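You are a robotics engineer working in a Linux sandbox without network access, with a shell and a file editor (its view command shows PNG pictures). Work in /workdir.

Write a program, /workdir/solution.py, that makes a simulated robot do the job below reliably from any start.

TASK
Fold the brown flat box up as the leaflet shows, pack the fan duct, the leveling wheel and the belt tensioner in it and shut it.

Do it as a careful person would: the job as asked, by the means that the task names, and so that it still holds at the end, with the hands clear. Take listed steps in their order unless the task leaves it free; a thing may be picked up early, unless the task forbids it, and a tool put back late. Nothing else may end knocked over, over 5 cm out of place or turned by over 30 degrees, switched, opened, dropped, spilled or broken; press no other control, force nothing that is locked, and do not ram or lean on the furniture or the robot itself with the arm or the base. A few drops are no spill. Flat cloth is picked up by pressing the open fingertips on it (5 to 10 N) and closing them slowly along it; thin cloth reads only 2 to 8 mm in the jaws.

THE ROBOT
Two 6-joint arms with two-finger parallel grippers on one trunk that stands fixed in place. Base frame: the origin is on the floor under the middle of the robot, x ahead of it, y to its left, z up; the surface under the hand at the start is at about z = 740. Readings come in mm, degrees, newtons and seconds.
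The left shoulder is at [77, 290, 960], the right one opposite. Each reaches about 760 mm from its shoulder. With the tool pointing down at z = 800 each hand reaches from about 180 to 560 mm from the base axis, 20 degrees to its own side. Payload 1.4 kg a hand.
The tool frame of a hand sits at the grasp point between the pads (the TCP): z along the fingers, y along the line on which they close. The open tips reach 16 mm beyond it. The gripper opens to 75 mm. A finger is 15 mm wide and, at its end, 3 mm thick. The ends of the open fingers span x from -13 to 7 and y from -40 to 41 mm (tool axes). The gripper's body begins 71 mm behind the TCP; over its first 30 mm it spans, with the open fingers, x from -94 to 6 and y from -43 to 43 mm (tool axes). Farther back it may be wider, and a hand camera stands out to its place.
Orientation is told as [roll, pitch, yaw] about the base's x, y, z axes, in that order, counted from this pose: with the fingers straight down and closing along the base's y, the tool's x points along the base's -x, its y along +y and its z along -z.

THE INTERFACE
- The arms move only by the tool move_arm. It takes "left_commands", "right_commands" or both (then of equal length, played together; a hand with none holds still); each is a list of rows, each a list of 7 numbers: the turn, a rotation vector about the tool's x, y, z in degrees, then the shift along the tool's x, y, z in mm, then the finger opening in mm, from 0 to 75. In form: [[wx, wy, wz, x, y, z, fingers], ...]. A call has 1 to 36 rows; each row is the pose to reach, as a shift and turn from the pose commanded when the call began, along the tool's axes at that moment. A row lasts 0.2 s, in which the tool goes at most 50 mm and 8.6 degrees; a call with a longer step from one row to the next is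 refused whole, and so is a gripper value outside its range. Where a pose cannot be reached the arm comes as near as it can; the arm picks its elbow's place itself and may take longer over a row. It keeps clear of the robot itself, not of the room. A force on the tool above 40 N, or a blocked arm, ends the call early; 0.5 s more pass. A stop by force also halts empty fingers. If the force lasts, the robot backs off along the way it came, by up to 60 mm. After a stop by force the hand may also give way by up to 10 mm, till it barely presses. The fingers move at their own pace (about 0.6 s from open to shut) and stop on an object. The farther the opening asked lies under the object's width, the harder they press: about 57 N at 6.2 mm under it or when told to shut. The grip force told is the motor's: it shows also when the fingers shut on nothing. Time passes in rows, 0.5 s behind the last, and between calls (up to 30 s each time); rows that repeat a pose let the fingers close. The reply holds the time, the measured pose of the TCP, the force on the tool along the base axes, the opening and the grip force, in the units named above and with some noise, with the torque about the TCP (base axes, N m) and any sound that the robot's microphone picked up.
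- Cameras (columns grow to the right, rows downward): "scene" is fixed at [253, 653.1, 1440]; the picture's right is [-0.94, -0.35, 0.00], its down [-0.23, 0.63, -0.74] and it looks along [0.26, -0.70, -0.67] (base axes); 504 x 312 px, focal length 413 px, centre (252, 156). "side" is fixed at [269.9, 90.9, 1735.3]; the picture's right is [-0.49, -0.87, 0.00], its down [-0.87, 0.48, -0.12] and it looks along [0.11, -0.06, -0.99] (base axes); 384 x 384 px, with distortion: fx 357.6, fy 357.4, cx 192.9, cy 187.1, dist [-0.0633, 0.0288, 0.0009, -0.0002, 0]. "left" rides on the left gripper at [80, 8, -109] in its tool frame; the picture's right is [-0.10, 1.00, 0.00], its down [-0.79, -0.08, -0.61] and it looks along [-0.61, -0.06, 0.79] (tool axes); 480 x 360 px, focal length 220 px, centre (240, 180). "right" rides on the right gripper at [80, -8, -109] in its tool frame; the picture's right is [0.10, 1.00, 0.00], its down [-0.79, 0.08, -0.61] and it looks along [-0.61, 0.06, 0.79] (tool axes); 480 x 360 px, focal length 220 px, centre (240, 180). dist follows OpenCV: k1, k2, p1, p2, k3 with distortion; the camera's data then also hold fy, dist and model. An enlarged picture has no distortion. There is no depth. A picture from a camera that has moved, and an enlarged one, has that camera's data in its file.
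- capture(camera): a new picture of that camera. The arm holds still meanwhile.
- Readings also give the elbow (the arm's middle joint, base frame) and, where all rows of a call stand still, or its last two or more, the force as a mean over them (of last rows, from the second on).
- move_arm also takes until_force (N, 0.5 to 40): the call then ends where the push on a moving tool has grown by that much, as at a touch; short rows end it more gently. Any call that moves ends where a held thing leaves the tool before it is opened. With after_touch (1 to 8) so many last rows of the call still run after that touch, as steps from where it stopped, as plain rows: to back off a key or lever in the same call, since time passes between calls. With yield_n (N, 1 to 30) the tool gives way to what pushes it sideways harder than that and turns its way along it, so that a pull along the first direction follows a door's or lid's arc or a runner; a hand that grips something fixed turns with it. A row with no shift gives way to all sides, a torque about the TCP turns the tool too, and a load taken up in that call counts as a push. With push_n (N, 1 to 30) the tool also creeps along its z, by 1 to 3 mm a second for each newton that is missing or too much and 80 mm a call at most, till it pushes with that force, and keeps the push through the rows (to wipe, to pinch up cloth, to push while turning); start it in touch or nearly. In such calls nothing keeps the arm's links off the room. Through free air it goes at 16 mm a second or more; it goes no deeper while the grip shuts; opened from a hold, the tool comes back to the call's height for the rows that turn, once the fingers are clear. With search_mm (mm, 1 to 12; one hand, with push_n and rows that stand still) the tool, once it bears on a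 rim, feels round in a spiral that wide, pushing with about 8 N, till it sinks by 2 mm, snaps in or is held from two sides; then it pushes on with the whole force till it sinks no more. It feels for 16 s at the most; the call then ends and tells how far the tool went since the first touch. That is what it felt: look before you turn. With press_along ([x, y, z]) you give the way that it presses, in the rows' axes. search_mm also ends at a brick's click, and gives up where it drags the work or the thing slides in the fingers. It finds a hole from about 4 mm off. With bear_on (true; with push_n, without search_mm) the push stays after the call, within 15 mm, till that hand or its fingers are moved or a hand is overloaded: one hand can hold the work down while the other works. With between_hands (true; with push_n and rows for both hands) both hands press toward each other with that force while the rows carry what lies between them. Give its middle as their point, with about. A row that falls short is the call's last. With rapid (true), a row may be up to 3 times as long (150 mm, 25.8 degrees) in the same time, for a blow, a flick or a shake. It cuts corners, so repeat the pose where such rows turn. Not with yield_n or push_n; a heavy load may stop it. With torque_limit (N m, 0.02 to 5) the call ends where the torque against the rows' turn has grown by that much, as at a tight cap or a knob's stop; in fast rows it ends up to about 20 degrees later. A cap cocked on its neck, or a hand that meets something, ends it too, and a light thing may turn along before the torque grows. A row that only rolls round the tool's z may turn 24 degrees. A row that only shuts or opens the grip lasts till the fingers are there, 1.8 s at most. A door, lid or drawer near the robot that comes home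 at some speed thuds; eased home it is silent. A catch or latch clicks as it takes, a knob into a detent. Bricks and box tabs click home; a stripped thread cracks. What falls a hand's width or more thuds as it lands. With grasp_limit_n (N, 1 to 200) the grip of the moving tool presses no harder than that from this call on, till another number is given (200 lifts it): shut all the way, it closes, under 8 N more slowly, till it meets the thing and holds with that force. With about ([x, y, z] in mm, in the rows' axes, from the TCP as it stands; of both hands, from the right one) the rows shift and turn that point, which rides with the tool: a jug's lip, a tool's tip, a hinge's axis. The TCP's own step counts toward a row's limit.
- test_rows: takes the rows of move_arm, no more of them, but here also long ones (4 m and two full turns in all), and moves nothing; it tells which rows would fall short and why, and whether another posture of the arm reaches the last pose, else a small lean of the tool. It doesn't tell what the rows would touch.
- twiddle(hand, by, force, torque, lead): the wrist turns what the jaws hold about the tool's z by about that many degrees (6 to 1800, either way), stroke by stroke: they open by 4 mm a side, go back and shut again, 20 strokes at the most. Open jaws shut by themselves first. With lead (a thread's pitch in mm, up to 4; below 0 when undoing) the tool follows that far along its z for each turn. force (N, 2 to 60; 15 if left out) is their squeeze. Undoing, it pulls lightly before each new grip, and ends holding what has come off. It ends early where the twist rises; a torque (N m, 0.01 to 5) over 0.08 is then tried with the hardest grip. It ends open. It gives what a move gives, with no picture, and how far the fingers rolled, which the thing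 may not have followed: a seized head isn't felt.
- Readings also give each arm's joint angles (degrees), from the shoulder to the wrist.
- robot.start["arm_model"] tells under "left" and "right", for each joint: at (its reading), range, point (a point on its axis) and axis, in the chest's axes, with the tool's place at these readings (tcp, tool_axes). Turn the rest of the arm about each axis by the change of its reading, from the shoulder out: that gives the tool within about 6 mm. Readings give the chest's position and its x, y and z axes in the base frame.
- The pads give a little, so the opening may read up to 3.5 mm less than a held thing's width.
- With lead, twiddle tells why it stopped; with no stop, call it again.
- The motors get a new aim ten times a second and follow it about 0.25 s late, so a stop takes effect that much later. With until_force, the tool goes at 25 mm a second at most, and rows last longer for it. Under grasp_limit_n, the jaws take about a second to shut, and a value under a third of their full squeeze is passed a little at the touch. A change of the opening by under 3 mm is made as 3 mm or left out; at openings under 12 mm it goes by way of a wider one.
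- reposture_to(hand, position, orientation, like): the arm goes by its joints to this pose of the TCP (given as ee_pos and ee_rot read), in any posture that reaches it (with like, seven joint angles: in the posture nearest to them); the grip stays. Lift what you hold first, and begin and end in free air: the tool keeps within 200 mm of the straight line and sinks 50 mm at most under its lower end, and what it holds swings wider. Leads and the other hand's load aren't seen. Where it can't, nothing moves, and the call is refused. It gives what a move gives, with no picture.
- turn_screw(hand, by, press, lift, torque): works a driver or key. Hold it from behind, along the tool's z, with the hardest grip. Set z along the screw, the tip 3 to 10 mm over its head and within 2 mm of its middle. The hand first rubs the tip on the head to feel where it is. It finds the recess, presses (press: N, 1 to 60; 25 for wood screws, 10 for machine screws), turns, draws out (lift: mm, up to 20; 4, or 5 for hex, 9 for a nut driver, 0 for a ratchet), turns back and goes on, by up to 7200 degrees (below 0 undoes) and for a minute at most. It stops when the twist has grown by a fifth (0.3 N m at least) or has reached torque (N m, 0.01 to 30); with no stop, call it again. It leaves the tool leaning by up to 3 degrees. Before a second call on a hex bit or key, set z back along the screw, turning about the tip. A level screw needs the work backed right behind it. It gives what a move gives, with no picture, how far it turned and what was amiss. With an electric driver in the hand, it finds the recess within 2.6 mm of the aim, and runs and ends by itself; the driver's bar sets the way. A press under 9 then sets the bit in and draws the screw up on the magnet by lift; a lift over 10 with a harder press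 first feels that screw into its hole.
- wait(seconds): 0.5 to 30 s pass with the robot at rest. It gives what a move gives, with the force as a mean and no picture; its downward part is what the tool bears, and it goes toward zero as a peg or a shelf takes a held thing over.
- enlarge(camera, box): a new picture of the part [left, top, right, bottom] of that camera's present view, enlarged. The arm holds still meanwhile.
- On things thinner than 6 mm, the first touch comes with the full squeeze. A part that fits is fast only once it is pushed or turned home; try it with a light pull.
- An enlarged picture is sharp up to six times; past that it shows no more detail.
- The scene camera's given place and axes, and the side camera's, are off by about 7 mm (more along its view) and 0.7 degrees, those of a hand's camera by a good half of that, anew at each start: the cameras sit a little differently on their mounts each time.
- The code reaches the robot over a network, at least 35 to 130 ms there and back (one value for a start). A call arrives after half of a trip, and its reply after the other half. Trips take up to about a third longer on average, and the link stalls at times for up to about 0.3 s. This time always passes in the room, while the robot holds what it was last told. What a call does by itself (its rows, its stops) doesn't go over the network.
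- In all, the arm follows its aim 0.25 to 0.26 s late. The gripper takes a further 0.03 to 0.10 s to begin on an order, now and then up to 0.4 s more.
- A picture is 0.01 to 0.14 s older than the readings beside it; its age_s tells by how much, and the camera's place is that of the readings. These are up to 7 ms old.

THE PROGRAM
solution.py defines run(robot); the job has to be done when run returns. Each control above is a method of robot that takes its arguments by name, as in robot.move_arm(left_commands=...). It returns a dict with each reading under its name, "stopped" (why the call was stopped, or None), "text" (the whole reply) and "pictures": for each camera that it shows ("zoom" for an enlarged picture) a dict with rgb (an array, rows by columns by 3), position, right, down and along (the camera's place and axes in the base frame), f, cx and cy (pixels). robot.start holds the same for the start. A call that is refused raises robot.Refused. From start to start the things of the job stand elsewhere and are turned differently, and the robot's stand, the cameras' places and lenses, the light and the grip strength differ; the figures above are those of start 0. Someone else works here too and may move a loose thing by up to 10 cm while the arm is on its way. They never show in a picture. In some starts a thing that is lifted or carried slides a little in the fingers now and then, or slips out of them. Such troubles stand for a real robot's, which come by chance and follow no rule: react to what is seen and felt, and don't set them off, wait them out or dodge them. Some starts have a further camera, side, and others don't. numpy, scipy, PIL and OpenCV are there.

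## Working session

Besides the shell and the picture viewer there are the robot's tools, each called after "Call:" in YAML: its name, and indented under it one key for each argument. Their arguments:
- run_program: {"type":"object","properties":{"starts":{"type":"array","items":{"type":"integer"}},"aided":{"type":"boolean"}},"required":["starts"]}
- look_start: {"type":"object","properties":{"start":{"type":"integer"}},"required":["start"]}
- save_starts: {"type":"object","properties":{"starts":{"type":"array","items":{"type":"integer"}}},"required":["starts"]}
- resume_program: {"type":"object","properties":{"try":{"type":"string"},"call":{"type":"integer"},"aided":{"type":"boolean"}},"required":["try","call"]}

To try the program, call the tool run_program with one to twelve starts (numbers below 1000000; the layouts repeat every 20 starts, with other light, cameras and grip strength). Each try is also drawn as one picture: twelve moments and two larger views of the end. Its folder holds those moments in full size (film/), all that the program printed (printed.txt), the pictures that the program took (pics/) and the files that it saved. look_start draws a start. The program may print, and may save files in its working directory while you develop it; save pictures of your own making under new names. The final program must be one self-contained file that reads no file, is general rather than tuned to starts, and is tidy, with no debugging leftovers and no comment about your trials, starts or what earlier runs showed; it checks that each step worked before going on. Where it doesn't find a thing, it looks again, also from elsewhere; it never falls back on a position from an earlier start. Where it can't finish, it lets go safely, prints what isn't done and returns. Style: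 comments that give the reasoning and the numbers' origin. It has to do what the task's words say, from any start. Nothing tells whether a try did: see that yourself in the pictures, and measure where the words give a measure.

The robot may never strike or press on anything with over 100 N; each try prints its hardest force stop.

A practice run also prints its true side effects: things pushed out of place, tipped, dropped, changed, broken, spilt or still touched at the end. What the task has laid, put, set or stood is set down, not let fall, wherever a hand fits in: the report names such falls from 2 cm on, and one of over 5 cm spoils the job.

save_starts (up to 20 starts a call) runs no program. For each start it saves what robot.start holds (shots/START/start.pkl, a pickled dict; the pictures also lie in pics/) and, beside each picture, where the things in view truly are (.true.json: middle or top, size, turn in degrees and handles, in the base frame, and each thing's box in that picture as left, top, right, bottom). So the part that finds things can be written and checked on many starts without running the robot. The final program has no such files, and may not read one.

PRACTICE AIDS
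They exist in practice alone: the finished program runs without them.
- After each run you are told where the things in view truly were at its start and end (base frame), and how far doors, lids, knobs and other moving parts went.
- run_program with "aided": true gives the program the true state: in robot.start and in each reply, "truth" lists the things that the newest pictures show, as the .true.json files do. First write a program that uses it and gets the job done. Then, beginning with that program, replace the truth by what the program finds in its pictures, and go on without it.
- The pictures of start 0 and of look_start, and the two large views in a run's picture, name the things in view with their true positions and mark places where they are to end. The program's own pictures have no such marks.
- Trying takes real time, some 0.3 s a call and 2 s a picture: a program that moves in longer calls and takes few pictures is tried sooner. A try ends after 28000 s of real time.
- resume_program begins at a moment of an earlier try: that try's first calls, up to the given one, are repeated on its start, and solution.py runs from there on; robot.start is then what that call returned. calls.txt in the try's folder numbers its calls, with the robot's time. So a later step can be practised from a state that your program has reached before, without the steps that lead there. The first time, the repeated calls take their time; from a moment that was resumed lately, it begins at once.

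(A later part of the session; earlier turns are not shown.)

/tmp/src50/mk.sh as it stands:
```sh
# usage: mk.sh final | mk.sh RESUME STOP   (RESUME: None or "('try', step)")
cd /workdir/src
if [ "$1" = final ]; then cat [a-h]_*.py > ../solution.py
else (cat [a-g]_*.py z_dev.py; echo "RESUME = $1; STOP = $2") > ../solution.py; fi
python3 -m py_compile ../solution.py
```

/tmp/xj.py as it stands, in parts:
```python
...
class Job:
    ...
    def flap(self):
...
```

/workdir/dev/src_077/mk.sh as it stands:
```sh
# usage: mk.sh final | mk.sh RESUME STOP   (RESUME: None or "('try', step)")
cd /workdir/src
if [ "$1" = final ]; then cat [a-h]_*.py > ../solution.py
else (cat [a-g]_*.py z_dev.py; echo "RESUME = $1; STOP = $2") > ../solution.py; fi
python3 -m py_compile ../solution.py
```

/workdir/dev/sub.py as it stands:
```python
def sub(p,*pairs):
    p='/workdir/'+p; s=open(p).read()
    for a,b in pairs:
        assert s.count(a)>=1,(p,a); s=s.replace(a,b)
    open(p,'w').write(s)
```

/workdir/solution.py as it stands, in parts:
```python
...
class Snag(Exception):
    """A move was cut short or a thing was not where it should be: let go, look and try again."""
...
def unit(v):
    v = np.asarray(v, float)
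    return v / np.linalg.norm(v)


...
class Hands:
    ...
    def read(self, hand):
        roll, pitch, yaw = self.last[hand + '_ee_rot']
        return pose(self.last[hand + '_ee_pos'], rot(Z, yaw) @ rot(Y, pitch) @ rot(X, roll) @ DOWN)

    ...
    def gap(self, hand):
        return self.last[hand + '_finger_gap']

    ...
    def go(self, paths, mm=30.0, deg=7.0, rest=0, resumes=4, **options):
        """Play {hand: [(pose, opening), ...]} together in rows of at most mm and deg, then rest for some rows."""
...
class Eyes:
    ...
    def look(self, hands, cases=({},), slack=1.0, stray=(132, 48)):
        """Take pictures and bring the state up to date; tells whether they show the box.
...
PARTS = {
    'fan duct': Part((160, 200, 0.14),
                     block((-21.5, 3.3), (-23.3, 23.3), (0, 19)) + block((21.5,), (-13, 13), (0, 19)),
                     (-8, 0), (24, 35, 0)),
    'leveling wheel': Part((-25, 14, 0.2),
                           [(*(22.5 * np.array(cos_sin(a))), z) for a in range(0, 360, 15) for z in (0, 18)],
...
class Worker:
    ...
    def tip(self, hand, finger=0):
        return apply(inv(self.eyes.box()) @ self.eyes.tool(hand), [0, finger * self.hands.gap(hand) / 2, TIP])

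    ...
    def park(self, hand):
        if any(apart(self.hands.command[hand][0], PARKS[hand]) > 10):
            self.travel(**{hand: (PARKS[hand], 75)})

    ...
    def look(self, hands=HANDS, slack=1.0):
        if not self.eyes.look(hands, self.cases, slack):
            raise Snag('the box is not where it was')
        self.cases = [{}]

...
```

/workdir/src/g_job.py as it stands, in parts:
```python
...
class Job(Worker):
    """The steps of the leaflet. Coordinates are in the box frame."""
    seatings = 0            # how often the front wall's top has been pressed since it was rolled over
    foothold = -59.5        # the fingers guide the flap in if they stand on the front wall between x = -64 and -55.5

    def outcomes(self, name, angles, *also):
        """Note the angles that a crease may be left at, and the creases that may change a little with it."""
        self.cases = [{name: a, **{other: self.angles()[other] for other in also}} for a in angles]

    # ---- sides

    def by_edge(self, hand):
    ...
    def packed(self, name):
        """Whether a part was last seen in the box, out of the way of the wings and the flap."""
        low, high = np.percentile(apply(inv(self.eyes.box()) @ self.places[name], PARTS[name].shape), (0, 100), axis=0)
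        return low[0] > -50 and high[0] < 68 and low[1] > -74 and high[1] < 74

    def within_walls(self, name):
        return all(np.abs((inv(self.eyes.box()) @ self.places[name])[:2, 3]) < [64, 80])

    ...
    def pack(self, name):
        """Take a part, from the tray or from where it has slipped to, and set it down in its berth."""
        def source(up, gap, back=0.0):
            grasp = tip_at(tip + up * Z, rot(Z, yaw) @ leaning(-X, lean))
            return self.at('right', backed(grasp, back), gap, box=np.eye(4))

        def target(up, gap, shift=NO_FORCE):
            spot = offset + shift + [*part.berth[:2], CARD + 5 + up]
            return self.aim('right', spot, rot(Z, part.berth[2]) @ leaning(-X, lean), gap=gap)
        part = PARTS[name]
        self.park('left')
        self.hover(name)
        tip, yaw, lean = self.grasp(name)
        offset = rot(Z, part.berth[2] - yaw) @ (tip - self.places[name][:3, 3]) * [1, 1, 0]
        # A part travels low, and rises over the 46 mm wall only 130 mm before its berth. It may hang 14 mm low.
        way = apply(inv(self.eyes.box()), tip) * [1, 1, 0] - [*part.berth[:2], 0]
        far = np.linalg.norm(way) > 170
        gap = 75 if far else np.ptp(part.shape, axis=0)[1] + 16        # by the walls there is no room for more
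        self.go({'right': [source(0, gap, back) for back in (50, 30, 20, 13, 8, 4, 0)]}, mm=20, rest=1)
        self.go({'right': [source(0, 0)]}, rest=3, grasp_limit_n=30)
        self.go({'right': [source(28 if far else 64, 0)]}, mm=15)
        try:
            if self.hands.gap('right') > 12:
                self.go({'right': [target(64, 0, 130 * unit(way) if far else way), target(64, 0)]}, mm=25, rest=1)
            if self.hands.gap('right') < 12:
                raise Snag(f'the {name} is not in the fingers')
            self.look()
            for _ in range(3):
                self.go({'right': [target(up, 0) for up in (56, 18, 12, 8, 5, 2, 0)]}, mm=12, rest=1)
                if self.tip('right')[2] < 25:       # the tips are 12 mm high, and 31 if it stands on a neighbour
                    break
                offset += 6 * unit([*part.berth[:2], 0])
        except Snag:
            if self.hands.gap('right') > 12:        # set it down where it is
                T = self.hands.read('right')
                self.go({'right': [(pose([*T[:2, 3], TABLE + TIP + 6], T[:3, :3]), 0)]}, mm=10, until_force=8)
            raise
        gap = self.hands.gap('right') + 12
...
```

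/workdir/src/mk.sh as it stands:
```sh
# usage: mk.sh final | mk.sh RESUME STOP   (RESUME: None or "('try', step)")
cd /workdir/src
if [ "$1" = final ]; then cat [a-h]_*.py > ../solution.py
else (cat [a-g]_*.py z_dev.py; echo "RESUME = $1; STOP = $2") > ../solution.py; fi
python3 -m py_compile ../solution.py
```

```bash
cd /workdir; python3 - <<'E'
exec(open('dev/sub.py').read())
sub('src/g_job.py',
("""    foothold = -59.5 ""","""    fallen = False          # a part has slipped out on its way to the box, and has to be set down anew
    foothold = -59.5 """),
("return low[0] > -50 and","return not self.fallen and low[0] > -50 and"),
("""Whether a part was last seen in the box, out of the way of the wings and the flap.""","""Whether a part has been laid in the box, and lies out of the way of the wings and the flap."""),
("""        part = PARTS[name]
        self.park('left')
""","""
        def check_grip():
            if self.hands.gap('right') < 12:
                self.fallen = not self.within_walls(name)       # within the box, one try at that is enough
                raise Snag(f'the {name} is not in the fingers')
        part, self.fallen = PARTS[name], False
        self.park('left')
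"""),
("""            if self.hands.gap('right') > 12:
                self.go({'right': [target(64, 0, 130 * unit(way) if far else way), target(64, 0)]}, mm=25, rest=1)
            if self.hands.gap('right') < 12:
                raise Snag(f'the {name} is not in the fingers')
            self.look()
""","""            check_grip()
            self.go({'right': [target(64, 0, 130 * unit(way) if far else way), target(64, 0)]}, mm=25, rest=1)
            check_grip()
            self.look()
"""),
("""                if self.tip('right')[2] < 25: ""","""                check_grip()
                if self.tip('right')[2] < 25: """))
E
sed -n '/def pack(/,/---- shutting/p' src/g_job.py; echo "{}" > dev/drops.txt; sh src/mk.sh final; awk 'length>120' solution.py; grep -n -i -E "dev|debug|pickle|open\(|start [0-9]|trial|run [0-9]" solution.py; wc solution.py
```

```text
    def pack(self, name):
        """Take a part, from the tray or from where it has slipped to, and set it down in its berth."""
        def source(up, gap, back=0.0):
            grasp = tip_at(tip + up * Z, rot(Z, yaw) @ leaning(-X, lean))
            return self.at('right', backed(grasp, back), gap, box=np.eye(4))

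        def target(up, gap, shift=NO_FORCE):
            spot = offset + shift + [*part.berth[:2], CARD + 5 + up]
            return self.aim('right', spot, rot(Z, part.berth[2]) @ leaning(-X, lean), gap=gap)

        def check_grip():
            if self.hands.gap('right') < 12:
                self.fallen = not self.within_walls(name)       # within the box, one try at that is enough
                raise Snag(f'the {name} is not in the fingers')
        part, self.fallen = PARTS[name], False
        self.park('left')
        self.hover(name)
        tip, yaw, lean = self.grasp(name)
        offset = rot(Z, part.berth[2] - yaw) @ (tip - self.places[name][:3, 3]) * [1, 1, 0]
        # A part travels low, and rises over the 46 mm wall only 130 mm before its berth. It may hang 14 mm low.
        way = apply(inv(self.eyes.box()), tip) * [1, 1, 0] - [*part.berth[:2], 0]
        far = np.linalg.norm(way) > 170
        gap = 75 if far else np.ptp(part.shape, axis=0)[1] + 16        # by the walls there is no room for more
        self.go({'right': [source(0, gap, back) for back in (50, 30, 20, 13, 8, 4, 0)]}, mm=20, rest=1)
        self.go({'right': [source(0, 0)]}, rest=3, grasp_limit_n=30)
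        self.go({'right': [source(28 if far else 64, 0)]}, mm=15)
        try:
            check_grip()
            self.go({'right': [target(64, 0, 130 * unit(way) if far else way), target(64, 0)]}, mm=25, rest=1)
            check_grip()
            self.look()
            for _ in range(3):
                self.go({'right': [target(up, 0) for up in (56, 18, 12, 8, 5, 2, 0)]}, mm=12, rest=1)
                check_grip()
                if self.tip('right')[2] < 25:       # the tips are 12 mm high, and 31 if it stands on a neighbour
                    break
                offset += 6 * unit([*part.berth[:2], 0])
        except Snag:
            if self.hands.gap('right') > 12:        # set it down where it is
                T = self.hands.read('right')
                self.go({'right': [(pose([*T[:2, 3], TABLE + TIP + 6], T[:3, :3]), 0)]}, mm=10, until_force=8)
            raise
        gap = self.hands.gap('right') + 12
        self.go({'right': [target(0, gap)] * 2 + [target(30, gap), target(85, 75)]}, mm=20, grasp_limit_n=200)
        self.look(slack=6)
        self.find_part(name)

    # ---- shutting
 1740 11964 90806 solution.py
```

Call:
run_program:
  starts: [100,101,102,103,104,105,106,107,108,109,110,111]

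```text
start 100: the program ran to its end; ended at 560 s after 290 calls; force stops 0; side effects: none; picture: runs/081_start100/film.png
truly, at the start (base frame, mm): brown flat box middle [347.0, 92.0, 741.0], turned -83.0 degrees; fan duct middle [334.0, -163.0, 753.0], turned -74.0 degrees; brown flat box inside top [349.0, 92.0, 743.0], turned -83.0 degrees; leveling wheel middle [412.0, -148.0, 753.0], turned -80.0 degrees; belt tensioner middle [491.0, -134.0, 753.0], turned -88.0 degrees; brown flat box left side middle [335.0, 195.0, 741.0], turned to 0.0 degrees (shut 90.0, open 0.0); brown flat box front wall middle [260.0, 82.0, 741.0], turned to -0.0 degrees (shut 90.0, open 0.0); brown flat box left front ear middle [245.0, 184.0, 741.0], turned to -0.0 degrees (shut 90.0, open 0.0); brown flat box wall top middle [235.0, 79.0, 741.0], turned to -0.0 degrees (shut 90.0, open 0.0); brown flat box inner wall middle [211.0, 76.0, 741.0], turned to 0.0 degrees (shut 90.0, open 0.0); brown flat box back wall middle [435.0, 103.0, 741.0], turned to -0.0 degrees (shut 90.0, open 0.0); brown flat box left back ear middle [422.0, 205.0, 741.0], turned to 0.0 degrees (shut 90.0, open 0.0); brown flat box right side middle [360.0, -10.0, 741.0], turned to 0.0 degrees (shut 90.0, open 0.0); brown flat box right front ear middle [270.0, -21.0, 741.0], turned to -0.0 degrees (shut 90.0, open 0.0); brown flat box right back ear middle [447.0, 1.0, 741.0], turned to 0.0 degrees (shut 90.0, open 0.0); spares tray middle [412.0, -148.0, 744.0], turned -80.0 degrees
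truly, at the end (base frame, mm): brown flat box middle [373.0, 138.0, 741.0], turned 18.0 degrees; fan duct middle [331.0, 153.0, 752.0], turned 19.0 degrees; brown flat box inside top [372.0, 139.0, 743.0], turned 18.0 degrees; leveling wheel middle [399.0, 169.0, 752.0], turned -25.0 degrees; belt tensioner middle [381.0, 119.0, 752.0], turned 18.0 degrees; spares tray middle [412.0, -148.0, 744.0], turned -80.0 degrees; brown flat box left front ear middle [341.0, 60.0, 763.0], turned to 89.5 degrees (shut 90.0, open 0.0); brown flat box wall top middle [393.0, 77.0, 784.0], turned to 94.1 degrees (shut 90.0, open 0.0); brown flat box back wall middle [351.0, 202.0, 763.0], turned to 87.3 degrees (shut 90.0, open 0.0); brown flat box right back ear middle [407.0, 216.0, 763.0], turned to 89.4 degrees (shut 90.0, open 0.0); brown flat box front wall middle [394.0, 74.0, 763.0], turned to 89.3 degrees (shut 90.0, open 0.0); brown flat box left back ear middle [298.0, 180.0, 763.0], turned to 89.3 degrees (shut 90.0, open 0.0); brown flat box inner wall middle [391.0, 81.0, 763.0], turned to 85.0 degrees (shut 90.0, open 0.0); brown flat box lid flap middle [390.0, 85.0, 761.0], turned to 83.8 degrees (shut 90.0, open 0.0); brown flat box left side middle [295.0, 112.0, 763.0], turned to 89.7 degrees (shut 90.0, open 0.0); brown flat box lid middle [370.0, 144.0, 781.0], turned to 95.6 degrees (shut 90.0, open 0.0)
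truly, parts that move: brown flat box left side turns from 90 (shut) to 0 (open) degrees: 0 at the start, 0 to 138.2 on the way, 89.7 at the end; brown flat box front wall turns from 90 (shut) to 0 (open) degrees: -0 at the start, -0.1 to 91.1 on the way, 89.3 at the end; brown flat box left front ear turns from 90 (shut) to 0 (open) degrees: -0 at the start, -8 to 131.6 on the way, 89.5 at the end; brown flat box wall top turns from 90 (shut) to 0 (open) degrees: -0 at the start, -0 to 97.1 on the way, 94.1 at the end; brown flat box inner wall turns from 90 (shut) to 0 (open) degrees: 0 at the start, -8.2 to 108.1 on the way, 85 at the end; brown flat box back wall turns from 90 (shut) to 0 (open) degrees: -0 at the start, -0 to 87.6 on the way, 87.3 at the end; brown flat box left back ear turns from 90 (shut) to 0 (open) degrees: 0 at the start, -7.9 to 146.7 on the way, 89.3 at the end; brown flat box right side turns from 90 (shut) to 0 (open) degrees: 0 at the start, 0 to 139.8 on the way, 90 at the end
The box is folded, packed and shut.

start 101: the program ran to its end; ended at 586 s after 294 calls; force stops 0; side effects: none; picture: runs/081_start101/film.png
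truly, at the start (base frame, mm): brown flat box middle [329.0, 150.0, 741.0], turned -106.0 degrees; fan duct middle [351.0, -102.0, 753.0], turned -106.0 degrees; brown flat box inside top [331.0, 149.0, 743.0], turned -106.0 degrees; leveling wheel middle [425.0, -132.0, 753.0], turned -112.0 degrees; belt tensioner middle [499.0, -162.0, 753.0], turned -120.0 degrees; brown flat box right front ear middle [214.0, 76.0, 741.0], turned to -0.0 degrees (shut 90.0, open 0.0); spares tray middle [425.0, -132.0, 744.0], turned -112.0 degrees; brown flat box right side middle [301.0, 51.0, 741.0], turned to 0.0 degrees (shut 90.0, open 0.0); brown flat box front wall middle [244.0, 174.0, 741.0], turned to -0.0 degrees (shut 90.0, open 0.0); brown flat box wall top middle [220.0, 181.0, 741.0], turned to -0.0 degrees (shut 90.0, open 0.0); brown flat box inner wall middle [197.0, 188.0, 741.0], turned to 0.0 degrees (shut 90.0, open 0.0); brown flat box right back ear middle [385.0, 27.0, 741.0], turned to 0.0 degrees (shut 90.0, open 0.0); brown flat box back wall middle [414.0, 126.0, 741.0], turned to -0.0 degrees (shut 90.0, open 0.0); brown flat box left front ear middle [271.0, 274.0, 741.0], turned to -0.0 degrees (shut 90.0, open 0.0); brown flat box left side middle [357.0, 249.0, 741.0], turned to 0.0 degrees (shut 90.0, open 0.0); brown flat box right lid wing middle [471.0, 13.0, 741.0], turned to 0.0 degrees (shut 90.0, open 0.0)
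truly, at the end (base frame, mm): brown flat box middle [373.0, 147.0, 741.0], turned 18.0 degrees; fan duct middle [334.0, 158.0, 752.0], turned 18.0 degrees; brown flat box inside top [373.0, 149.0, 743.0], turned 18.0 degrees; leveling wheel middle [400.0, 186.0, 752.0], turned -57.0 degrees; belt tensioner middle [379.0, 130.0, 752.0], turned 17.0 degrees; spares tray middle [425.0, -132.0, 744.0], turned -112.0 degrees; brown flat box left front ear middle [341.0, 70.0, 763.0], turned to 89.5 degrees (shut 90.0, open 0.0); brown flat box back wall middle [353.0, 212.0, 763.0], turned to 87.3 degrees (shut 90.0, open 0.0); brown flat box wall top middle [393.0, 87.0, 784.0], turned to 92.7 degrees (shut 90.0, open 0.0); brown flat box left back ear middle [299.0, 190.0, 763.0], turned to 89.3 degrees (shut 90.0, open 0.0); brown flat box front wall middle [394.0, 84.0, 763.0], turned to 89.3 degrees (shut 90.0, open 0.0); brown flat box inner wall middle [392.0, 90.0, 763.0], turned to 86.4 degrees (shut 90.0, open 0.0); brown flat box lid flap middle [390.0, 95.0, 761.0], turned to 83.8 degrees (shut 90.0, open 0.0); brown flat box lid middle [371.0, 154.0, 781.0], turned to 95.7 degrees (shut 90.0, open 0.0); brown flat box left side middle [296.0, 122.0, 763.0], turned to 89.7 degrees (shut 90.0, open 0.0); brown flat box right front ear middle [445.0, 104.0, 763.0], turned to 89.5 degrees (shut 90.0, open 0.0)
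truly, parts that move: brown flat box right front ear turns from 90 (shut) to 0 (open) degrees: -0 at the start, -14.9 to 123.9 on the way, 89.5 at the end; brown flat box right side turns from 90 (shut) to 0 (open) degrees: 0 at the start, 0 to 141.5 on the way, 90.3 at the end; brown flat box front wall turns from 90 (shut) to 0 (open) degrees: -0 at the start, -0.1 to 90.6 on the way, 89.3 at the end; brown flat box wall top turns from 90 (shut) to 0 (open) degrees: -0 at the start, -0 to 97.6 on the way, 92.7 at the end; brown flat box inner wall turns from 90 (shut) to 0 (open) degrees: 0 at the start, -8.5 to 109 on the way, 86.4 at the end; brown flat box right back ear turns from 90 (shut) to 0 (open) degrees: 0 at the start, -14.8 to 151 on the way, 89.4 at the end; brown flat box back wall turns from 90 (shut) to 0 (open) degrees: -0 at the start, -0 to 87.7 on the way, 87.3 at the end; brown flat box left front ear turns from 90 (shut) to 0 (open) degrees: -0 at the start, -8.7 to 133.9 on the way, 89.5 at the end
The box is folded, packed and shut.

start 102: the program ran to its end; ended at 566 s after 294 calls; force stops 0; side effects: none; picture: runs/081_start102/film.png
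truly, at the start (base frame, mm): brown flat box middle [417.0, 220.0, 741.0], turned -79.0 degrees; fan duct middle [458.0, -70.0, 753.0], turned -61.0 degrees; brown flat box inside top [419.0, 220.0, 743.0], turned -79.0 degrees; leveling wheel middle [532.0, -38.0, 753.0], turned -67.0 degrees; belt tensioner middle [605.0, -7.0, 753.0], turned -75.0 degrees; folded green t-shirt middle [380.0, -528.0, 750.0], turned -1.0 degrees; brown flat box left front ear middle [308.0, 303.0, 741.0], turned to -0.0 degrees (shut 90.0, open 0.0); brown flat box left side middle [397.0, 321.0, 741.0], turned to 0.0 degrees (shut 90.0, open 0.0); brown flat box front wall middle [331.0, 202.0, 741.0], turned to -0.0 degrees (shut 90.0, open 0.0); brown flat box wall top middle [306.0, 198.0, 741.0], turned to -0.0 degrees (shut 90.0, open 0.0); brown flat box inner wall middle [282.0, 193.0, 741.0], turned to 0.0 degrees (shut 90.0, open 0.0); brown flat box left back ear middle [483.0, 338.0, 741.0], turned to 0.0 degrees (shut 90.0, open 0.0); brown flat box back wall middle [504.0, 237.0, 741.0], turned to -0.0 degrees (shut 90.0, open 0.0); brown flat box right front ear middle [349.0, 101.0, 741.0], turned to -0.0 degrees (shut 90.0, open 0.0); brown flat box right side middle [437.0, 118.0, 741.0], turned to 0.0 degrees (shut 90.0, open 0.0); brown flat box right back ear middle [523.0, 136.0, 741.0], turned to 0.0 degrees (shut 90.0, open 0.0)
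truly, at the end (base frame, mm): brown flat box middle [368.0, 133.0, 741.0], turned 17.0 degrees; fan duct middle [327.0, 149.0, 752.0], turned 17.0 degrees; brown flat box inside top [368.0, 135.0, 743.0], turned 17.0 degrees; belt tensioner middle [374.0, 122.0, 752.0], turned 17.0 degrees; brown flat box left front ear middle [335.0, 56.0, 763.0], turned to 89.5 degrees (shut 90.0, open 0.0); brown flat box wall top middle [387.0, 72.0, 784.0], turned to 92.7 degrees (shut 90.0, open 0.0); brown flat box front wall middle [388.0, 69.0, 763.0], turned to 89.3 degrees (shut 90.0, open 0.0); brown flat box inner wall middle [386.0, 76.0, 763.0], turned to 86.4 degrees (shut 90.0, open 0.0); brown flat box lid flap middle [385.0, 80.0, 761.0], turned to 83.7 degrees (shut 90.0, open 0.0); brown flat box back wall middle [348.0, 198.0, 763.0], turned to 87.3 degrees (shut 90.0, open 0.0); spares tray middle [532.0, -38.0, 744.0], turned -67.0 degrees; brown flat box right back ear middle [404.0, 211.0, 763.0], turned to 89.4 degrees (shut 90.0, open 0.0); brown flat box left back ear middle [295.0, 177.0, 763.0], turned to 89.3 degrees (shut 90.0, open 0.0); brown flat box left side middle [290.0, 109.0, 763.0], turned to 89.7 degrees (shut 90.0, open 0.0); brown flat box right front ear middle [439.0, 89.0, 763.0], turned to 89.5 degrees (shut 90.0, open 0.0); brown flat box left lid wing middle [294.0, 116.0, 765.0], turned to 94.0 degrees (shut 90.0, open 0.0)
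truly, parts that move: brown flat box left front ear turns from 90 (shut) to 0 (open) degrees: -0 at the start, -11.5 to 130 on the way, 89.5 at the end; brown flat box left side turns from 90 (shut) to 0 (open) degrees: 0 at the start, -0.1 to 139.9 on the way, 89.7 at the end; brown flat box front wall turns from 90 (shut) to 0 (open) degrees: -0 at the start, -0.1 to 90.5 on the way, 89.3 at the end; brown flat box wall top turns from 90 (shut) to 0 (open) degrees: -0 at the start, -0 to 97.2 on the way, 92.7 at the end; brown flat box inner wall turns from 90 (shut) to 0 (open) degrees: 0 at the start, -8.4 to 100.9 on the way, 86.4 at the end; brown flat box left back ear turns from 90 (shut) to 0 (open) degrees: 0 at the start, -11.5 to 150.1 on the way, 89.3 at the end; brown flat box back wall turns from 90 (shut) to 0 (open) degrees: -0 at the start, -0 to 87.7 on the way, 87.3 at the end; brown flat box right front ear turns from 90 (shut) to 0 (open) degrees: -0 at the start, -13.5 to 131.2 on the way, 89.5 at the end
The box is folded, packed and shut.

start 103: the program ran to its end; ended at 553 s after 284 calls; force stops 0; side effects: none; picture: runs/081_start103/film.png
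truly, at the start (base frame, mm): brown flat box middle [326.0, 135.0, 741.0], turned -78.0 degrees; fan duct middle [326.0, -135.0, 753.0], turned -89.0 degrees; brown flat box inside top [328.0, 135.0, 743.0], turned -78.0 degrees; leveling wheel middle [406.0, -142.0, 753.0], turned -95.0 degrees; belt tensioner middle [485.0, -148.0, 753.0], turned -103.0 degrees; brown flat box front wall middle [239.0, 117.0, 741.0], turned to -0.0 degrees (shut 90.0, open 0.0); brown flat box wall top middle [215.0, 112.0, 741.0], turned to -0.0 degrees (shut 90.0, open 0.0); brown flat box right side middle [346.0, 34.0, 741.0], turned to 0.0 degrees (shut 90.0, open 0.0); brown flat box back wall middle [412.0, 152.0, 741.0], turned to -0.0 degrees (shut 90.0, open 0.0); brown flat box left side middle [305.0, 236.0, 741.0], turned to 0.0 degrees (shut 90.0, open 0.0); brown flat box inner wall middle [191.0, 107.0, 741.0], turned to 0.0 degrees (shut 90.0, open 0.0); brown flat box right front ear middle [258.0, 16.0, 741.0], turned to -0.0 degrees (shut 90.0, open 0.0); brown flat box left front ear middle [217.0, 218.0, 741.0], turned to -0.0 degrees (shut 90.0, open 0.0); brown flat box right back ear middle [432.0, 51.0, 741.0], turned to 0.0 degrees (shut 90.0, open 0.0); spares tray middle [406.0, -142.0, 744.0], turned -95.0 degrees; brown flat box left back ear middle [391.0, 253.0, 741.0], turned to 0.0 degrees (shut 90.0, open 0.0)
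truly, at the end (base frame, mm): brown flat box middle [369.0, 140.0, 741.0], turned 18.0 degrees; fan duct middle [329.0, 150.0, 752.0], turned 18.0 degrees; brown flat box inside top [369.0, 141.0, 743.0], turned 18.0 degrees; leveling wheel middle [395.0, 173.0, 752.0], turned -50.0 degrees; belt tensioner middle [375.0, 124.0, 752.0], turned 17.0 degrees; spares tray middle [406.0, -142.0, 744.0], turned -95.0 degrees; brown flat box left front ear middle [337.0, 62.0, 763.0], turned to 89.5 degrees (shut 90.0, open 0.0); brown flat box back wall middle [348.0, 204.0, 763.0], turned to 87.3 degrees (shut 90.0, open 0.0); brown flat box wall top middle [389.0, 79.0, 784.0], turned to 90.7 degrees (shut 90.0, open 0.0); brown flat box right back ear middle [404.0, 218.0, 763.0], turned to 89.3 degrees (shut 90.0, open 0.0); brown flat box front wall middle [390.0, 76.0, 763.0], turned to 89.3 degrees (shut 90.0, open 0.0); brown flat box inner wall middle [388.0, 83.0, 763.0], turned to 88.4 degrees (shut 90.0, open 0.0); brown flat box lid flap middle [386.0, 87.0, 761.0], turned to 83.9 degrees (shut 90.0, open 0.0); brown flat box lid middle [367.0, 146.0, 781.0], turned to 95.5 degrees (shut 90.0, open 0.0); brown flat box left side middle [292.0, 114.0, 763.0], turned to 89.7 degrees (shut 90.0, open 0.0); brown flat box right front ear middle [441.0, 96.0, 763.0], turned to 89.5 degrees (shut 90.0, open 0.0)
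truly, parts that move: brown flat box front wall turns from 90 (shut) to 0 (open) degrees: -0 at the start, -0.1 to 92.3 on the way, 89.3 at the end; brown flat box wall top turns from 90 (shut) to 0 (open) degrees: -0 at the start, -0 to 98.2 on the way, 90.7 at the end; brown flat box right side turns from 90 (shut) to 0 (open) degrees: 0 at the start, 0 to 140.3 on the way, 89.7 at the end; brown flat box back wall turns from 90 (shut) to 0 (open) degrees: -0 at the start, -0 to 87.8 on the way, 87.3 at the end; brown flat box left side turns from 90 (shut) to 0 (open) degrees: 0 at the start, 0 to 137.7 on the way, 89.7 at the end; brown flat box inner wall turns from 90 (shut) to 0 (open) degrees: 0 at the start, -8.5 to 110.9 on the way, 88.4 at the end; brown flat box right front ear turns from 90 (shut) to 0 (open) degrees: -0 at the start, -12.4 to 131.8 on the way, 89.5 at the end; brown flat box left front ear turns from 90 (shut) to 0 (open) degrees: -0 at the start, -6.9 to 132.4 on the way, 89.5 at the end
The box is folded, packed and shut.

start 104: the program ran to its end; ended at 598 s after 310 calls; force stops 1, the hardest at 40 N; side effects: none; picture: runs/081_start104/film.png
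truly, at the start (base frame, mm): brown flat box middle [377.0, 76.0, 741.0], turned -93.0 degrees; fan duct middle [403.0, -149.0, 753.0], turned -83.0 degrees; brown flat box inside top [379.0, 76.0, 743.0], turned -93.0 degrees; leveling wheel middle [483.0, -149.0, 753.0], turned -89.0 degrees; belt tensioner middle [563.0, -148.0, 753.0], turned -97.0 degrees; brown flat box front wall middle [289.0, 81.0, 741.0], turned to -0.0 degrees (shut 90.0, open 0.0); brown flat box wall top middle [264.0, 83.0, 741.0], turned to -0.0 degrees (shut 90.0, open 0.0); brown flat box inner wall middle [240.0, 84.0, 741.0], turned to 0.0 degrees (shut 90.0, open 0.0); brown flat box left front ear middle [293.0, 184.0, 741.0], turned to -0.0 degrees (shut 90.0, open 0.0); brown flat box left side middle [383.0, 179.0, 741.0], turned to 0.0 degrees (shut 90.0, open 0.0); brown flat box right front ear middle [282.0, -22.0, 741.0], turned to -0.0 degrees (shut 90.0, open 0.0); brown flat box right side middle [372.0, -27.0, 741.0], turned to 0.0 degrees (shut 90.0, open 0.0); brown flat box back wall middle [466.0, 72.0, 741.0], turned to -0.0 degrees (shut 90.0, open 0.0); brown flat box left back ear middle [470.0, 175.0, 741.0], turned to 0.0 degrees (shut 90.0, open 0.0); brown flat box right back ear middle [459.0, -31.0, 741.0], turned to 0.0 degrees (shut 90.0, open 0.0); brown flat box lid middle [549.0, 67.0, 741.0], turned to -0.0 degrees (shut 90.0, open 0.0)
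truly, at the end (base frame, mm): brown flat box middle [372.0, 133.0, 741.0], turned 17.0 degrees; fan duct middle [331.0, 147.0, 752.0], turned 17.0 degrees; brown flat box inside top [372.0, 135.0, 743.0], turned 17.0 degrees; leveling wheel middle [399.0, 167.0, 752.0], turned -32.0 degrees; belt tensioner middle [377.0, 116.0, 752.0], turned 16.0 degrees; spares tray middle [483.0, -149.0, 744.0], turned -89.0 degrees; brown flat box left front ear middle [339.0, 56.0, 763.0], turned to 89.5 degrees (shut 90.0, open 0.0); brown flat box wall top middle [391.0, 72.0, 784.0], turned to 91.1 degrees (shut 90.0, open 0.0); brown flat box front wall middle [392.0, 69.0, 763.0], turned to 89.3 degrees (shut 90.0, open 0.0); brown flat box inner wall middle [390.0, 76.0, 763.0], turned to 87.9 degrees (shut 90.0, open 0.0); brown flat box back wall middle [353.0, 198.0, 763.0], turned to 87.3 degrees (shut 90.0, open 0.0); brown flat box lid flap middle [389.0, 80.0, 761.0], turned to 83.7 degrees (shut 90.0, open 0.0); brown flat box right back ear middle [408.0, 210.0, 763.0], turned to 89.4 degrees (shut 90.0, open 0.0); brown flat box left back ear middle [299.0, 177.0, 763.0], turned to 89.4 degrees (shut 90.0, open 0.0); brown flat box left side middle [294.0, 109.0, 763.0], turned to 89.7 degrees (shut 90.0, open 0.0); brown flat box right front ear middle [443.0, 88.0, 763.0], turned to 89.5 degrees (shut 90.0, open 0.0)
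truly, parts that move: brown flat box front wall turns from 90 (shut) to 0 (open) degrees: -0 at the start, -0.1 to 94.8 on the way, 89.3 at the end; brown flat box wall top turns from 90 (shut) to 0 (open) degrees: -0 at the start, -0 to 97.4 on the way, 91.1 at the end; brown flat box inner wall turns from 90 (shut) to 0 (open) degrees: 0 at the start, -9 to 109.1 on the way, 87.9 at the end; brown flat box left front ear turns from 90 (shut) to 0 (open) degrees: -0 at the start, -11.5 to 131.7 on the way, 89.5 at the end; brown flat box left side turns from 90 (shut) to 0 (open) degrees: 0 at the start, 0 to 139.9 on the way, 89.7 at the end; brown flat box right front ear turns from 90 (shut) to 0 (open) degrees: -0 at the start, -11.6 to 128.9 on the way, 89.5 at the end; brown flat box right side turns from 90 (shut) to 0 (open) degrees: 0 at the start, 0 to 139.9 on the way, 90.3 at the end; brown flat box back wall turns from 90 (shut) to 0 (open) degrees: -0 at the start, -0 to 87.6 on the way, 87.3 at the end
raise the front wall: stopped in row 3 (left hand): the force on the tool passed its limit at 40 N (the readings are from after the stop); the commanded pose is now the measured one
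The box is folded, packed and shut.

start 105: the program ran to its end; ended at 572 s after 287 calls; force stops 0; side effects: none; picture: runs/081_start105/film.png
truly, at the start (base frame, mm): brown flat box middle [346.0, 157.0, 741.0], turned -84.0 degrees; fan duct middle [330.0, -105.0, 753.0], turned -98.0 degrees; brown flat box inside top [347.0, 157.0, 743.0], turned -84.0 degrees; leveling wheel middle [407.0, -125.0, 753.0], turned -104.0 degrees; belt tensioner middle [485.0, -144.0, 753.0], turned -112.0 degrees; brown flat box left side middle [335.0, 260.0, 741.0], turned to 0.0 degrees (shut 90.0, open 0.0); spares tray middle [407.0, -125.0, 744.0], turned -104.0 degrees; brown flat box front wall middle [258.0, 148.0, 741.0], turned to -0.0 degrees (shut 90.0, open 0.0); brown flat box back wall middle [433.0, 167.0, 741.0], turned to -0.0 degrees (shut 90.0, open 0.0); brown flat box left back ear middle [422.0, 269.0, 741.0], turned to 0.0 degrees (shut 90.0, open 0.0); brown flat box left front ear middle [245.0, 250.0, 741.0], turned to -0.0 degrees (shut 90.0, open 0.0); brown flat box wall top middle [233.0, 145.0, 741.0], turned to -0.0 degrees (shut 90.0, open 0.0); brown flat box inner wall middle [209.0, 143.0, 741.0], turned to 0.0 degrees (shut 90.0, open 0.0); brown flat box right side middle [357.0, 55.0, 741.0], turned to 0.0 degrees (shut 90.0, open 0.0); brown flat box right back ear middle [444.0, 64.0, 741.0], turned to 0.0 degrees (shut 90.0, open 0.0); brown flat box right front ear middle [267.0, 45.0, 741.0], turned to -0.0 degrees (shut 90.0, open 0.0)
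truly, at the end (base frame, mm): brown flat box middle [368.0, 143.0, 741.0], turned 18.0 degrees; fan duct middle [328.0, 155.0, 752.0], turned 18.0 degrees; brown flat box inside top [368.0, 145.0, 743.0], turned 18.0 degrees; leveling wheel middle [393.0, 176.0, 752.0], turned -53.0 degrees; spares tray middle [407.0, -125.0, 744.0], turned -104.0 degrees; brown flat box left front ear middle [336.0, 66.0, 763.0], turned to 89.5 degrees (shut 90.0, open 0.0); brown flat box wall top middle [388.0, 83.0, 784.0], turned to 91.1 degrees (shut 90.0, open 0.0); brown flat box back wall middle [347.0, 208.0, 763.0], turned to 87.3 degrees (shut 90.0, open 0.0); brown flat box right back ear middle [403.0, 221.0, 763.0], turned to 89.4 degrees (shut 90.0, open 0.0); brown flat box front wall middle [389.0, 80.0, 763.0], turned to 89.3 degrees (shut 90.0, open 0.0); brown flat box left back ear middle [294.0, 186.0, 763.0], turned to 89.3 degrees (shut 90.0, open 0.0); brown flat box inner wall middle [387.0, 86.0, 763.0], turned to 87.9 degrees (shut 90.0, open 0.0); brown flat box lid flap middle [385.0, 91.0, 761.0], turned to 83.7 degrees (shut 90.0, open 0.0); brown flat box left side middle [291.0, 118.0, 763.0], turned to 89.8 degrees (shut 90.0, open 0.0); brown flat box lid middle [366.0, 150.0, 781.0], turned to 95.8 degrees (shut 90.0, open 0.0); brown flat box right front ear middle [440.0, 100.0, 763.0], turned to 89.5 degrees (shut 90.0, open 0.0)
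truly, parts that move: brown flat box left side turns from 90 (shut) to 0 (open) degrees: 0 at the start, -0.1 to 138.7 on the way, 89.8 at the end; brown flat box front wall turns from 90 (shut) to 0 (open) degrees: -0 at the start, -0 to 92.6 on the way, 89.3 at the end; brown flat box back wall turns from 90 (shut) to 0 (open) degrees: -0 at the start, -0 to 87.5 on the way, 87.3 at the end; brown flat box left back ear turns from 90 (shut) to 0 (open) degrees: 0 at the start, -9 to 148.1 on the way, 89.3 at the end; brown flat box left front ear turns from 90 (shut) to 0 (open) degrees: -0 at the start, -9.1 to 132.6 on the way, 89.5 at the end; brown flat box wall top turns from 90 (shut) to 0 (open) degrees: -0 at the start, -0 to 98.1 on the way, 91.1 at the end; brown flat box inner wall turns from 90 (shut) to 0 (open) degrees: 0 at the start, -8.7 to 108.3 on the way, 87.9 at the end; brown flat box right side turns from 90 (shut) to 0 (open) degrees: 0 at the start, 0 to 139.8 on the way, 90.1 at the end
The box is folded, packed and shut.

start 106: the program ran to its end; ended at 550 s after 282 calls; force stops 0; side effects: none; picture: runs/081_start106/film.png
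truly, at the start (base frame, mm): brown flat box middle [343.0, 132.0, 741.0], turned -84.0 degrees; fan duct middle [331.0, -127.0, 753.0], turned -74.0 degrees; brown flat box inside top [345.0, 132.0, 743.0], turned -84.0 degrees; leveling wheel middle [410.0, -113.0, 753.0], turned -80.0 degrees; belt tensioner middle [489.0, -100.0, 753.0], turned -88.0 degrees; brown flat box left side middle [333.0, 235.0, 741.0], turned to 0.0 degrees (shut 90.0, open 0.0); brown flat box left back ear middle [420.0, 243.0, 741.0], turned to 0.0 degrees (shut 90.0, open 0.0); spares tray middle [410.0, -113.0, 744.0], turned -80.0 degrees; brown flat box back wall middle [431.0, 141.0, 741.0], turned to -0.0 degrees (shut 90.0, open 0.0); brown flat box left front ear middle [243.0, 225.0, 741.0], turned to -0.0 degrees (shut 90.0, open 0.0); brown flat box front wall middle [256.0, 123.0, 741.0], turned to -0.0 degrees (shut 90.0, open 0.0); brown flat box right front ear middle [264.0, 20.0, 741.0], turned to -0.0 degrees (shut 90.0, open 0.0); brown flat box wall top middle [231.0, 121.0, 741.0], turned to -0.0 degrees (shut 90.0, open 0.0); brown flat box right side middle [354.0, 29.0, 741.0], turned to 0.0 degrees (shut 90.0, open 0.0); brown flat box inner wall middle [206.0, 118.0, 741.0], turned to 0.0 degrees (shut 90.0, open 0.0); brown flat box left lid wing middle [507.0, 242.0, 741.0], turned to 0.0 degrees (shut 90.0, open 0.0)
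truly, at the end (base frame, mm): brown flat box middle [373.0, 141.0, 741.0], turned 18.0 degrees; fan duct middle [333.0, 154.0, 752.0], turned 18.0 degrees; brown flat box inside top [373.0, 143.0, 743.0], turned 18.0 degrees; leveling wheel middle [397.0, 172.0, 752.0], turned -30.0 degrees; belt tensioner middle [379.0, 122.0, 752.0], turned 18.0 degrees; spares tray middle [410.0, -113.0, 744.0], turned -80.0 degrees; brown flat box left front ear middle [341.0, 64.0, 763.0], turned to 89.5 degrees (shut 90.0, open 0.0); brown flat box wall top middle [393.0, 81.0, 785.0], turned to 90.6 degrees (shut 90.0, open 0.0); brown flat box back wall middle [352.0, 206.0, 763.0], turned to 87.3 degrees (shut 90.0, open 0.0); brown flat box front wall middle [394.0, 78.0, 763.0], turned to 89.3 degrees (shut 90.0, open 0.0); brown flat box left back ear middle [299.0, 184.0, 763.0], turned to 89.4 degrees (shut 90.0, open 0.0); brown flat box inner wall middle [392.0, 85.0, 763.0], turned to 88.4 degrees (shut 90.0, open 0.0); brown flat box lid flap middle [390.0, 89.0, 761.0], turned to 83.7 degrees (shut 90.0, open 0.0); brown flat box left side middle [296.0, 116.0, 763.0], turned to 89.8 degrees (shut 90.0, open 0.0); brown flat box lid middle [371.0, 148.0, 781.0], turned to 95.8 degrees (shut 90.0, open 0.0); brown flat box left lid wing middle [299.0, 123.0, 765.0], turned to 93.0 degrees (shut 90.0, open 0.0)
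truly, parts that move: brown flat box left side turns from 90 (shut) to 0 (open) degrees: 0 at the start, 0 to 139.5 on the way, 89.8 at the end; brown flat box left back ear turns from 90 (shut) to 0 (open) degrees: 0 at the start, -10.7 to 147.6 on the way, 89.4 at the end; brown flat box back wall turns from 90 (shut) to 0 (open) degrees: -0 at the start, -0 to 87.4 on the way, 87.3 at the end; brown flat box left front ear turns from 90 (shut) to 0 (open) degrees: -0 at the start, -10.7 to 132.8 on the way, 89.5 at the end; brown flat box front wall turns from 90 (shut) to 0 (open) degrees: -0 at the start, -0.1 to 91.2 on the way, 89.3 at the end; brown flat box right front ear turns from 90 (shut) to 0 (open) degrees: -0 at the start, -11.8 to 128.1 on the way, 89.6 at the end; brown flat box wall top turns from 90 (shut) to 0 (open) degrees: -0 at the start, -0 to 96.4 on the way, 90.6 at the end; brown flat box right side turns from 90 (shut) to 0 (open) degrees: 0 at the start, 0 to 140 on the way, 91.2 at the end
fold the right wing in: the box is not where it was
The box is folded, packed and shut.

start 107: the program ran to its end; ended at 587 s after 295 calls; force stops 0; side effects: none; picture: runs/081_start107/film.png
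truly, at the start (base frame, mm): brown flat box middle [425.0, 127.0, 741.0], turned -101.0 degrees; fan duct middle [427.0, -137.0, 753.0], turned -78.0 degrees; brown flat box inside top [427.0, 127.0, 743.0], turned -101.0 degrees; leveling wheel middle [506.0, -128.0, 753.0], turned -84.0 degrees; belt tensioner middle [586.0, -120.0, 753.0], turned -92.0 degrees; brown flat box front wall middle [338.0, 145.0, 741.0], turned to -0.0 degrees (shut 90.0, open 0.0); brown flat box left front ear middle [357.0, 246.0, 741.0], turned to -0.0 degrees (shut 90.0, open 0.0); brown flat box wall top middle [314.0, 150.0, 741.0], turned to -0.0 degrees (shut 90.0, open 0.0); brown flat box left side middle [445.0, 229.0, 741.0], turned to 0.0 degrees (shut 90.0, open 0.0); brown flat box inner wall middle [290.0, 154.0, 741.0], turned to 0.0 degrees (shut 90.0, open 0.0); spares tray middle [506.0, -128.0, 744.0], turned -84.0 degrees; brown flat box back wall middle [512.0, 110.0, 741.0], turned to -0.0 degrees (shut 90.0, open 0.0); brown flat box left back ear middle [531.0, 211.0, 741.0], turned to 0.0 degrees (shut 90.0, open 0.0); brown flat box right front ear middle [316.0, 44.0, 741.0], turned to -0.0 degrees (shut 90.0, open 0.0); brown flat box right side middle [405.0, 26.0, 741.0], turned to 0.0 degrees (shut 90.0, open 0.0); brown flat box right back ear middle [491.0, 9.0, 741.0], turned to 0.0 degrees (shut 90.0, open 0.0)
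truly, at the end (base frame, mm): brown flat box middle [373.0, 139.0, 741.0], turned 18.0 degrees; fan duct middle [332.0, 151.0, 752.0], turned 17.0 degrees; brown flat box inside top [373.0, 140.0, 743.0], turned 18.0 degrees; leveling wheel middle [398.0, 173.0, 752.0], turned -27.0 degrees; belt tensioner middle [378.0, 123.0, 752.0], turned 18.0 degrees; spares tray middle [506.0, -128.0, 744.0], turned -84.0 degrees; brown flat box left front ear middle [341.0, 62.0, 763.0], turned to 89.5 degrees (shut 90.0, open 0.0); brown flat box back wall middle [353.0, 203.0, 763.0], turned to 87.3 degrees (shut 90.0, open 0.0); brown flat box wall top middle [393.0, 78.0, 784.0], turned to 92.8 degrees (shut 90.0, open 0.0); brown flat box right back ear middle [408.0, 217.0, 763.0], turned to 89.4 degrees (shut 90.0, open 0.0); brown flat box left back ear middle [299.0, 182.0, 763.0], turned to 89.3 degrees (shut 90.0, open 0.0); brown flat box front wall middle [394.0, 75.0, 763.0], turned to 89.3 degrees (shut 90.0, open 0.0); brown flat box inner wall middle [392.0, 82.0, 763.0], turned to 86.2 degrees (shut 90.0, open 0.0); brown flat box lid flap middle [390.0, 86.0, 761.0], turned to 83.7 degrees (shut 90.0, open 0.0); brown flat box lid middle [371.0, 146.0, 781.0], turned to 95.8 degrees (shut 90.0, open 0.0); brown flat box left side middle [296.0, 114.0, 763.0], turned to 89.8 degrees (shut 90.0, open 0.0)
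truly, parts that move: brown flat box front wall turns from 90 (shut) to 0 (open) degrees: -0 at the start, -0.1 to 91 on the way, 89.3 at the end; brown flat box left front ear turns from 90 (shut) to 0 (open) degrees: -0 at the start, -10.4 to 131.7 on the way, 89.5 at the end; brown flat box wall top turns from 90 (shut) to 0 (open) degrees: -0 at the start, -0 to 97.2 on the way, 92.8 at the end; brown flat box left side turns from 90 (shut) to 0 (open) degrees: 0 at the start, -0.1 to 139.4 on the way, 89.8 at the end; brown flat box inner wall turns from 90 (shut) to 0 (open) degrees: 0 at the start, -8.4 to 106.8 on the way, 86.2 at the end; brown flat box back wall turns from 90 (shut) to 0 (open) degrees: -0 at the start, -0 to 87.4 on the way, 87.3 at the end; brown flat box left back ear turns from 90 (shut) to 0 (open) degrees: 0 at the start, -10.4 to 147.4 on the way, 89.3 at the end; brown flat box right front ear turns from 90 (shut) to 0 (open) degrees: -0 at the start, -12.9 to 129.2 on the way, 89.5 at the end
The box is folded, packed and shut.

start 108: the program ran to its end; ended at 610 s after 315 calls; force stops 0; side effects: none; picture: runs/081_start108/film.png
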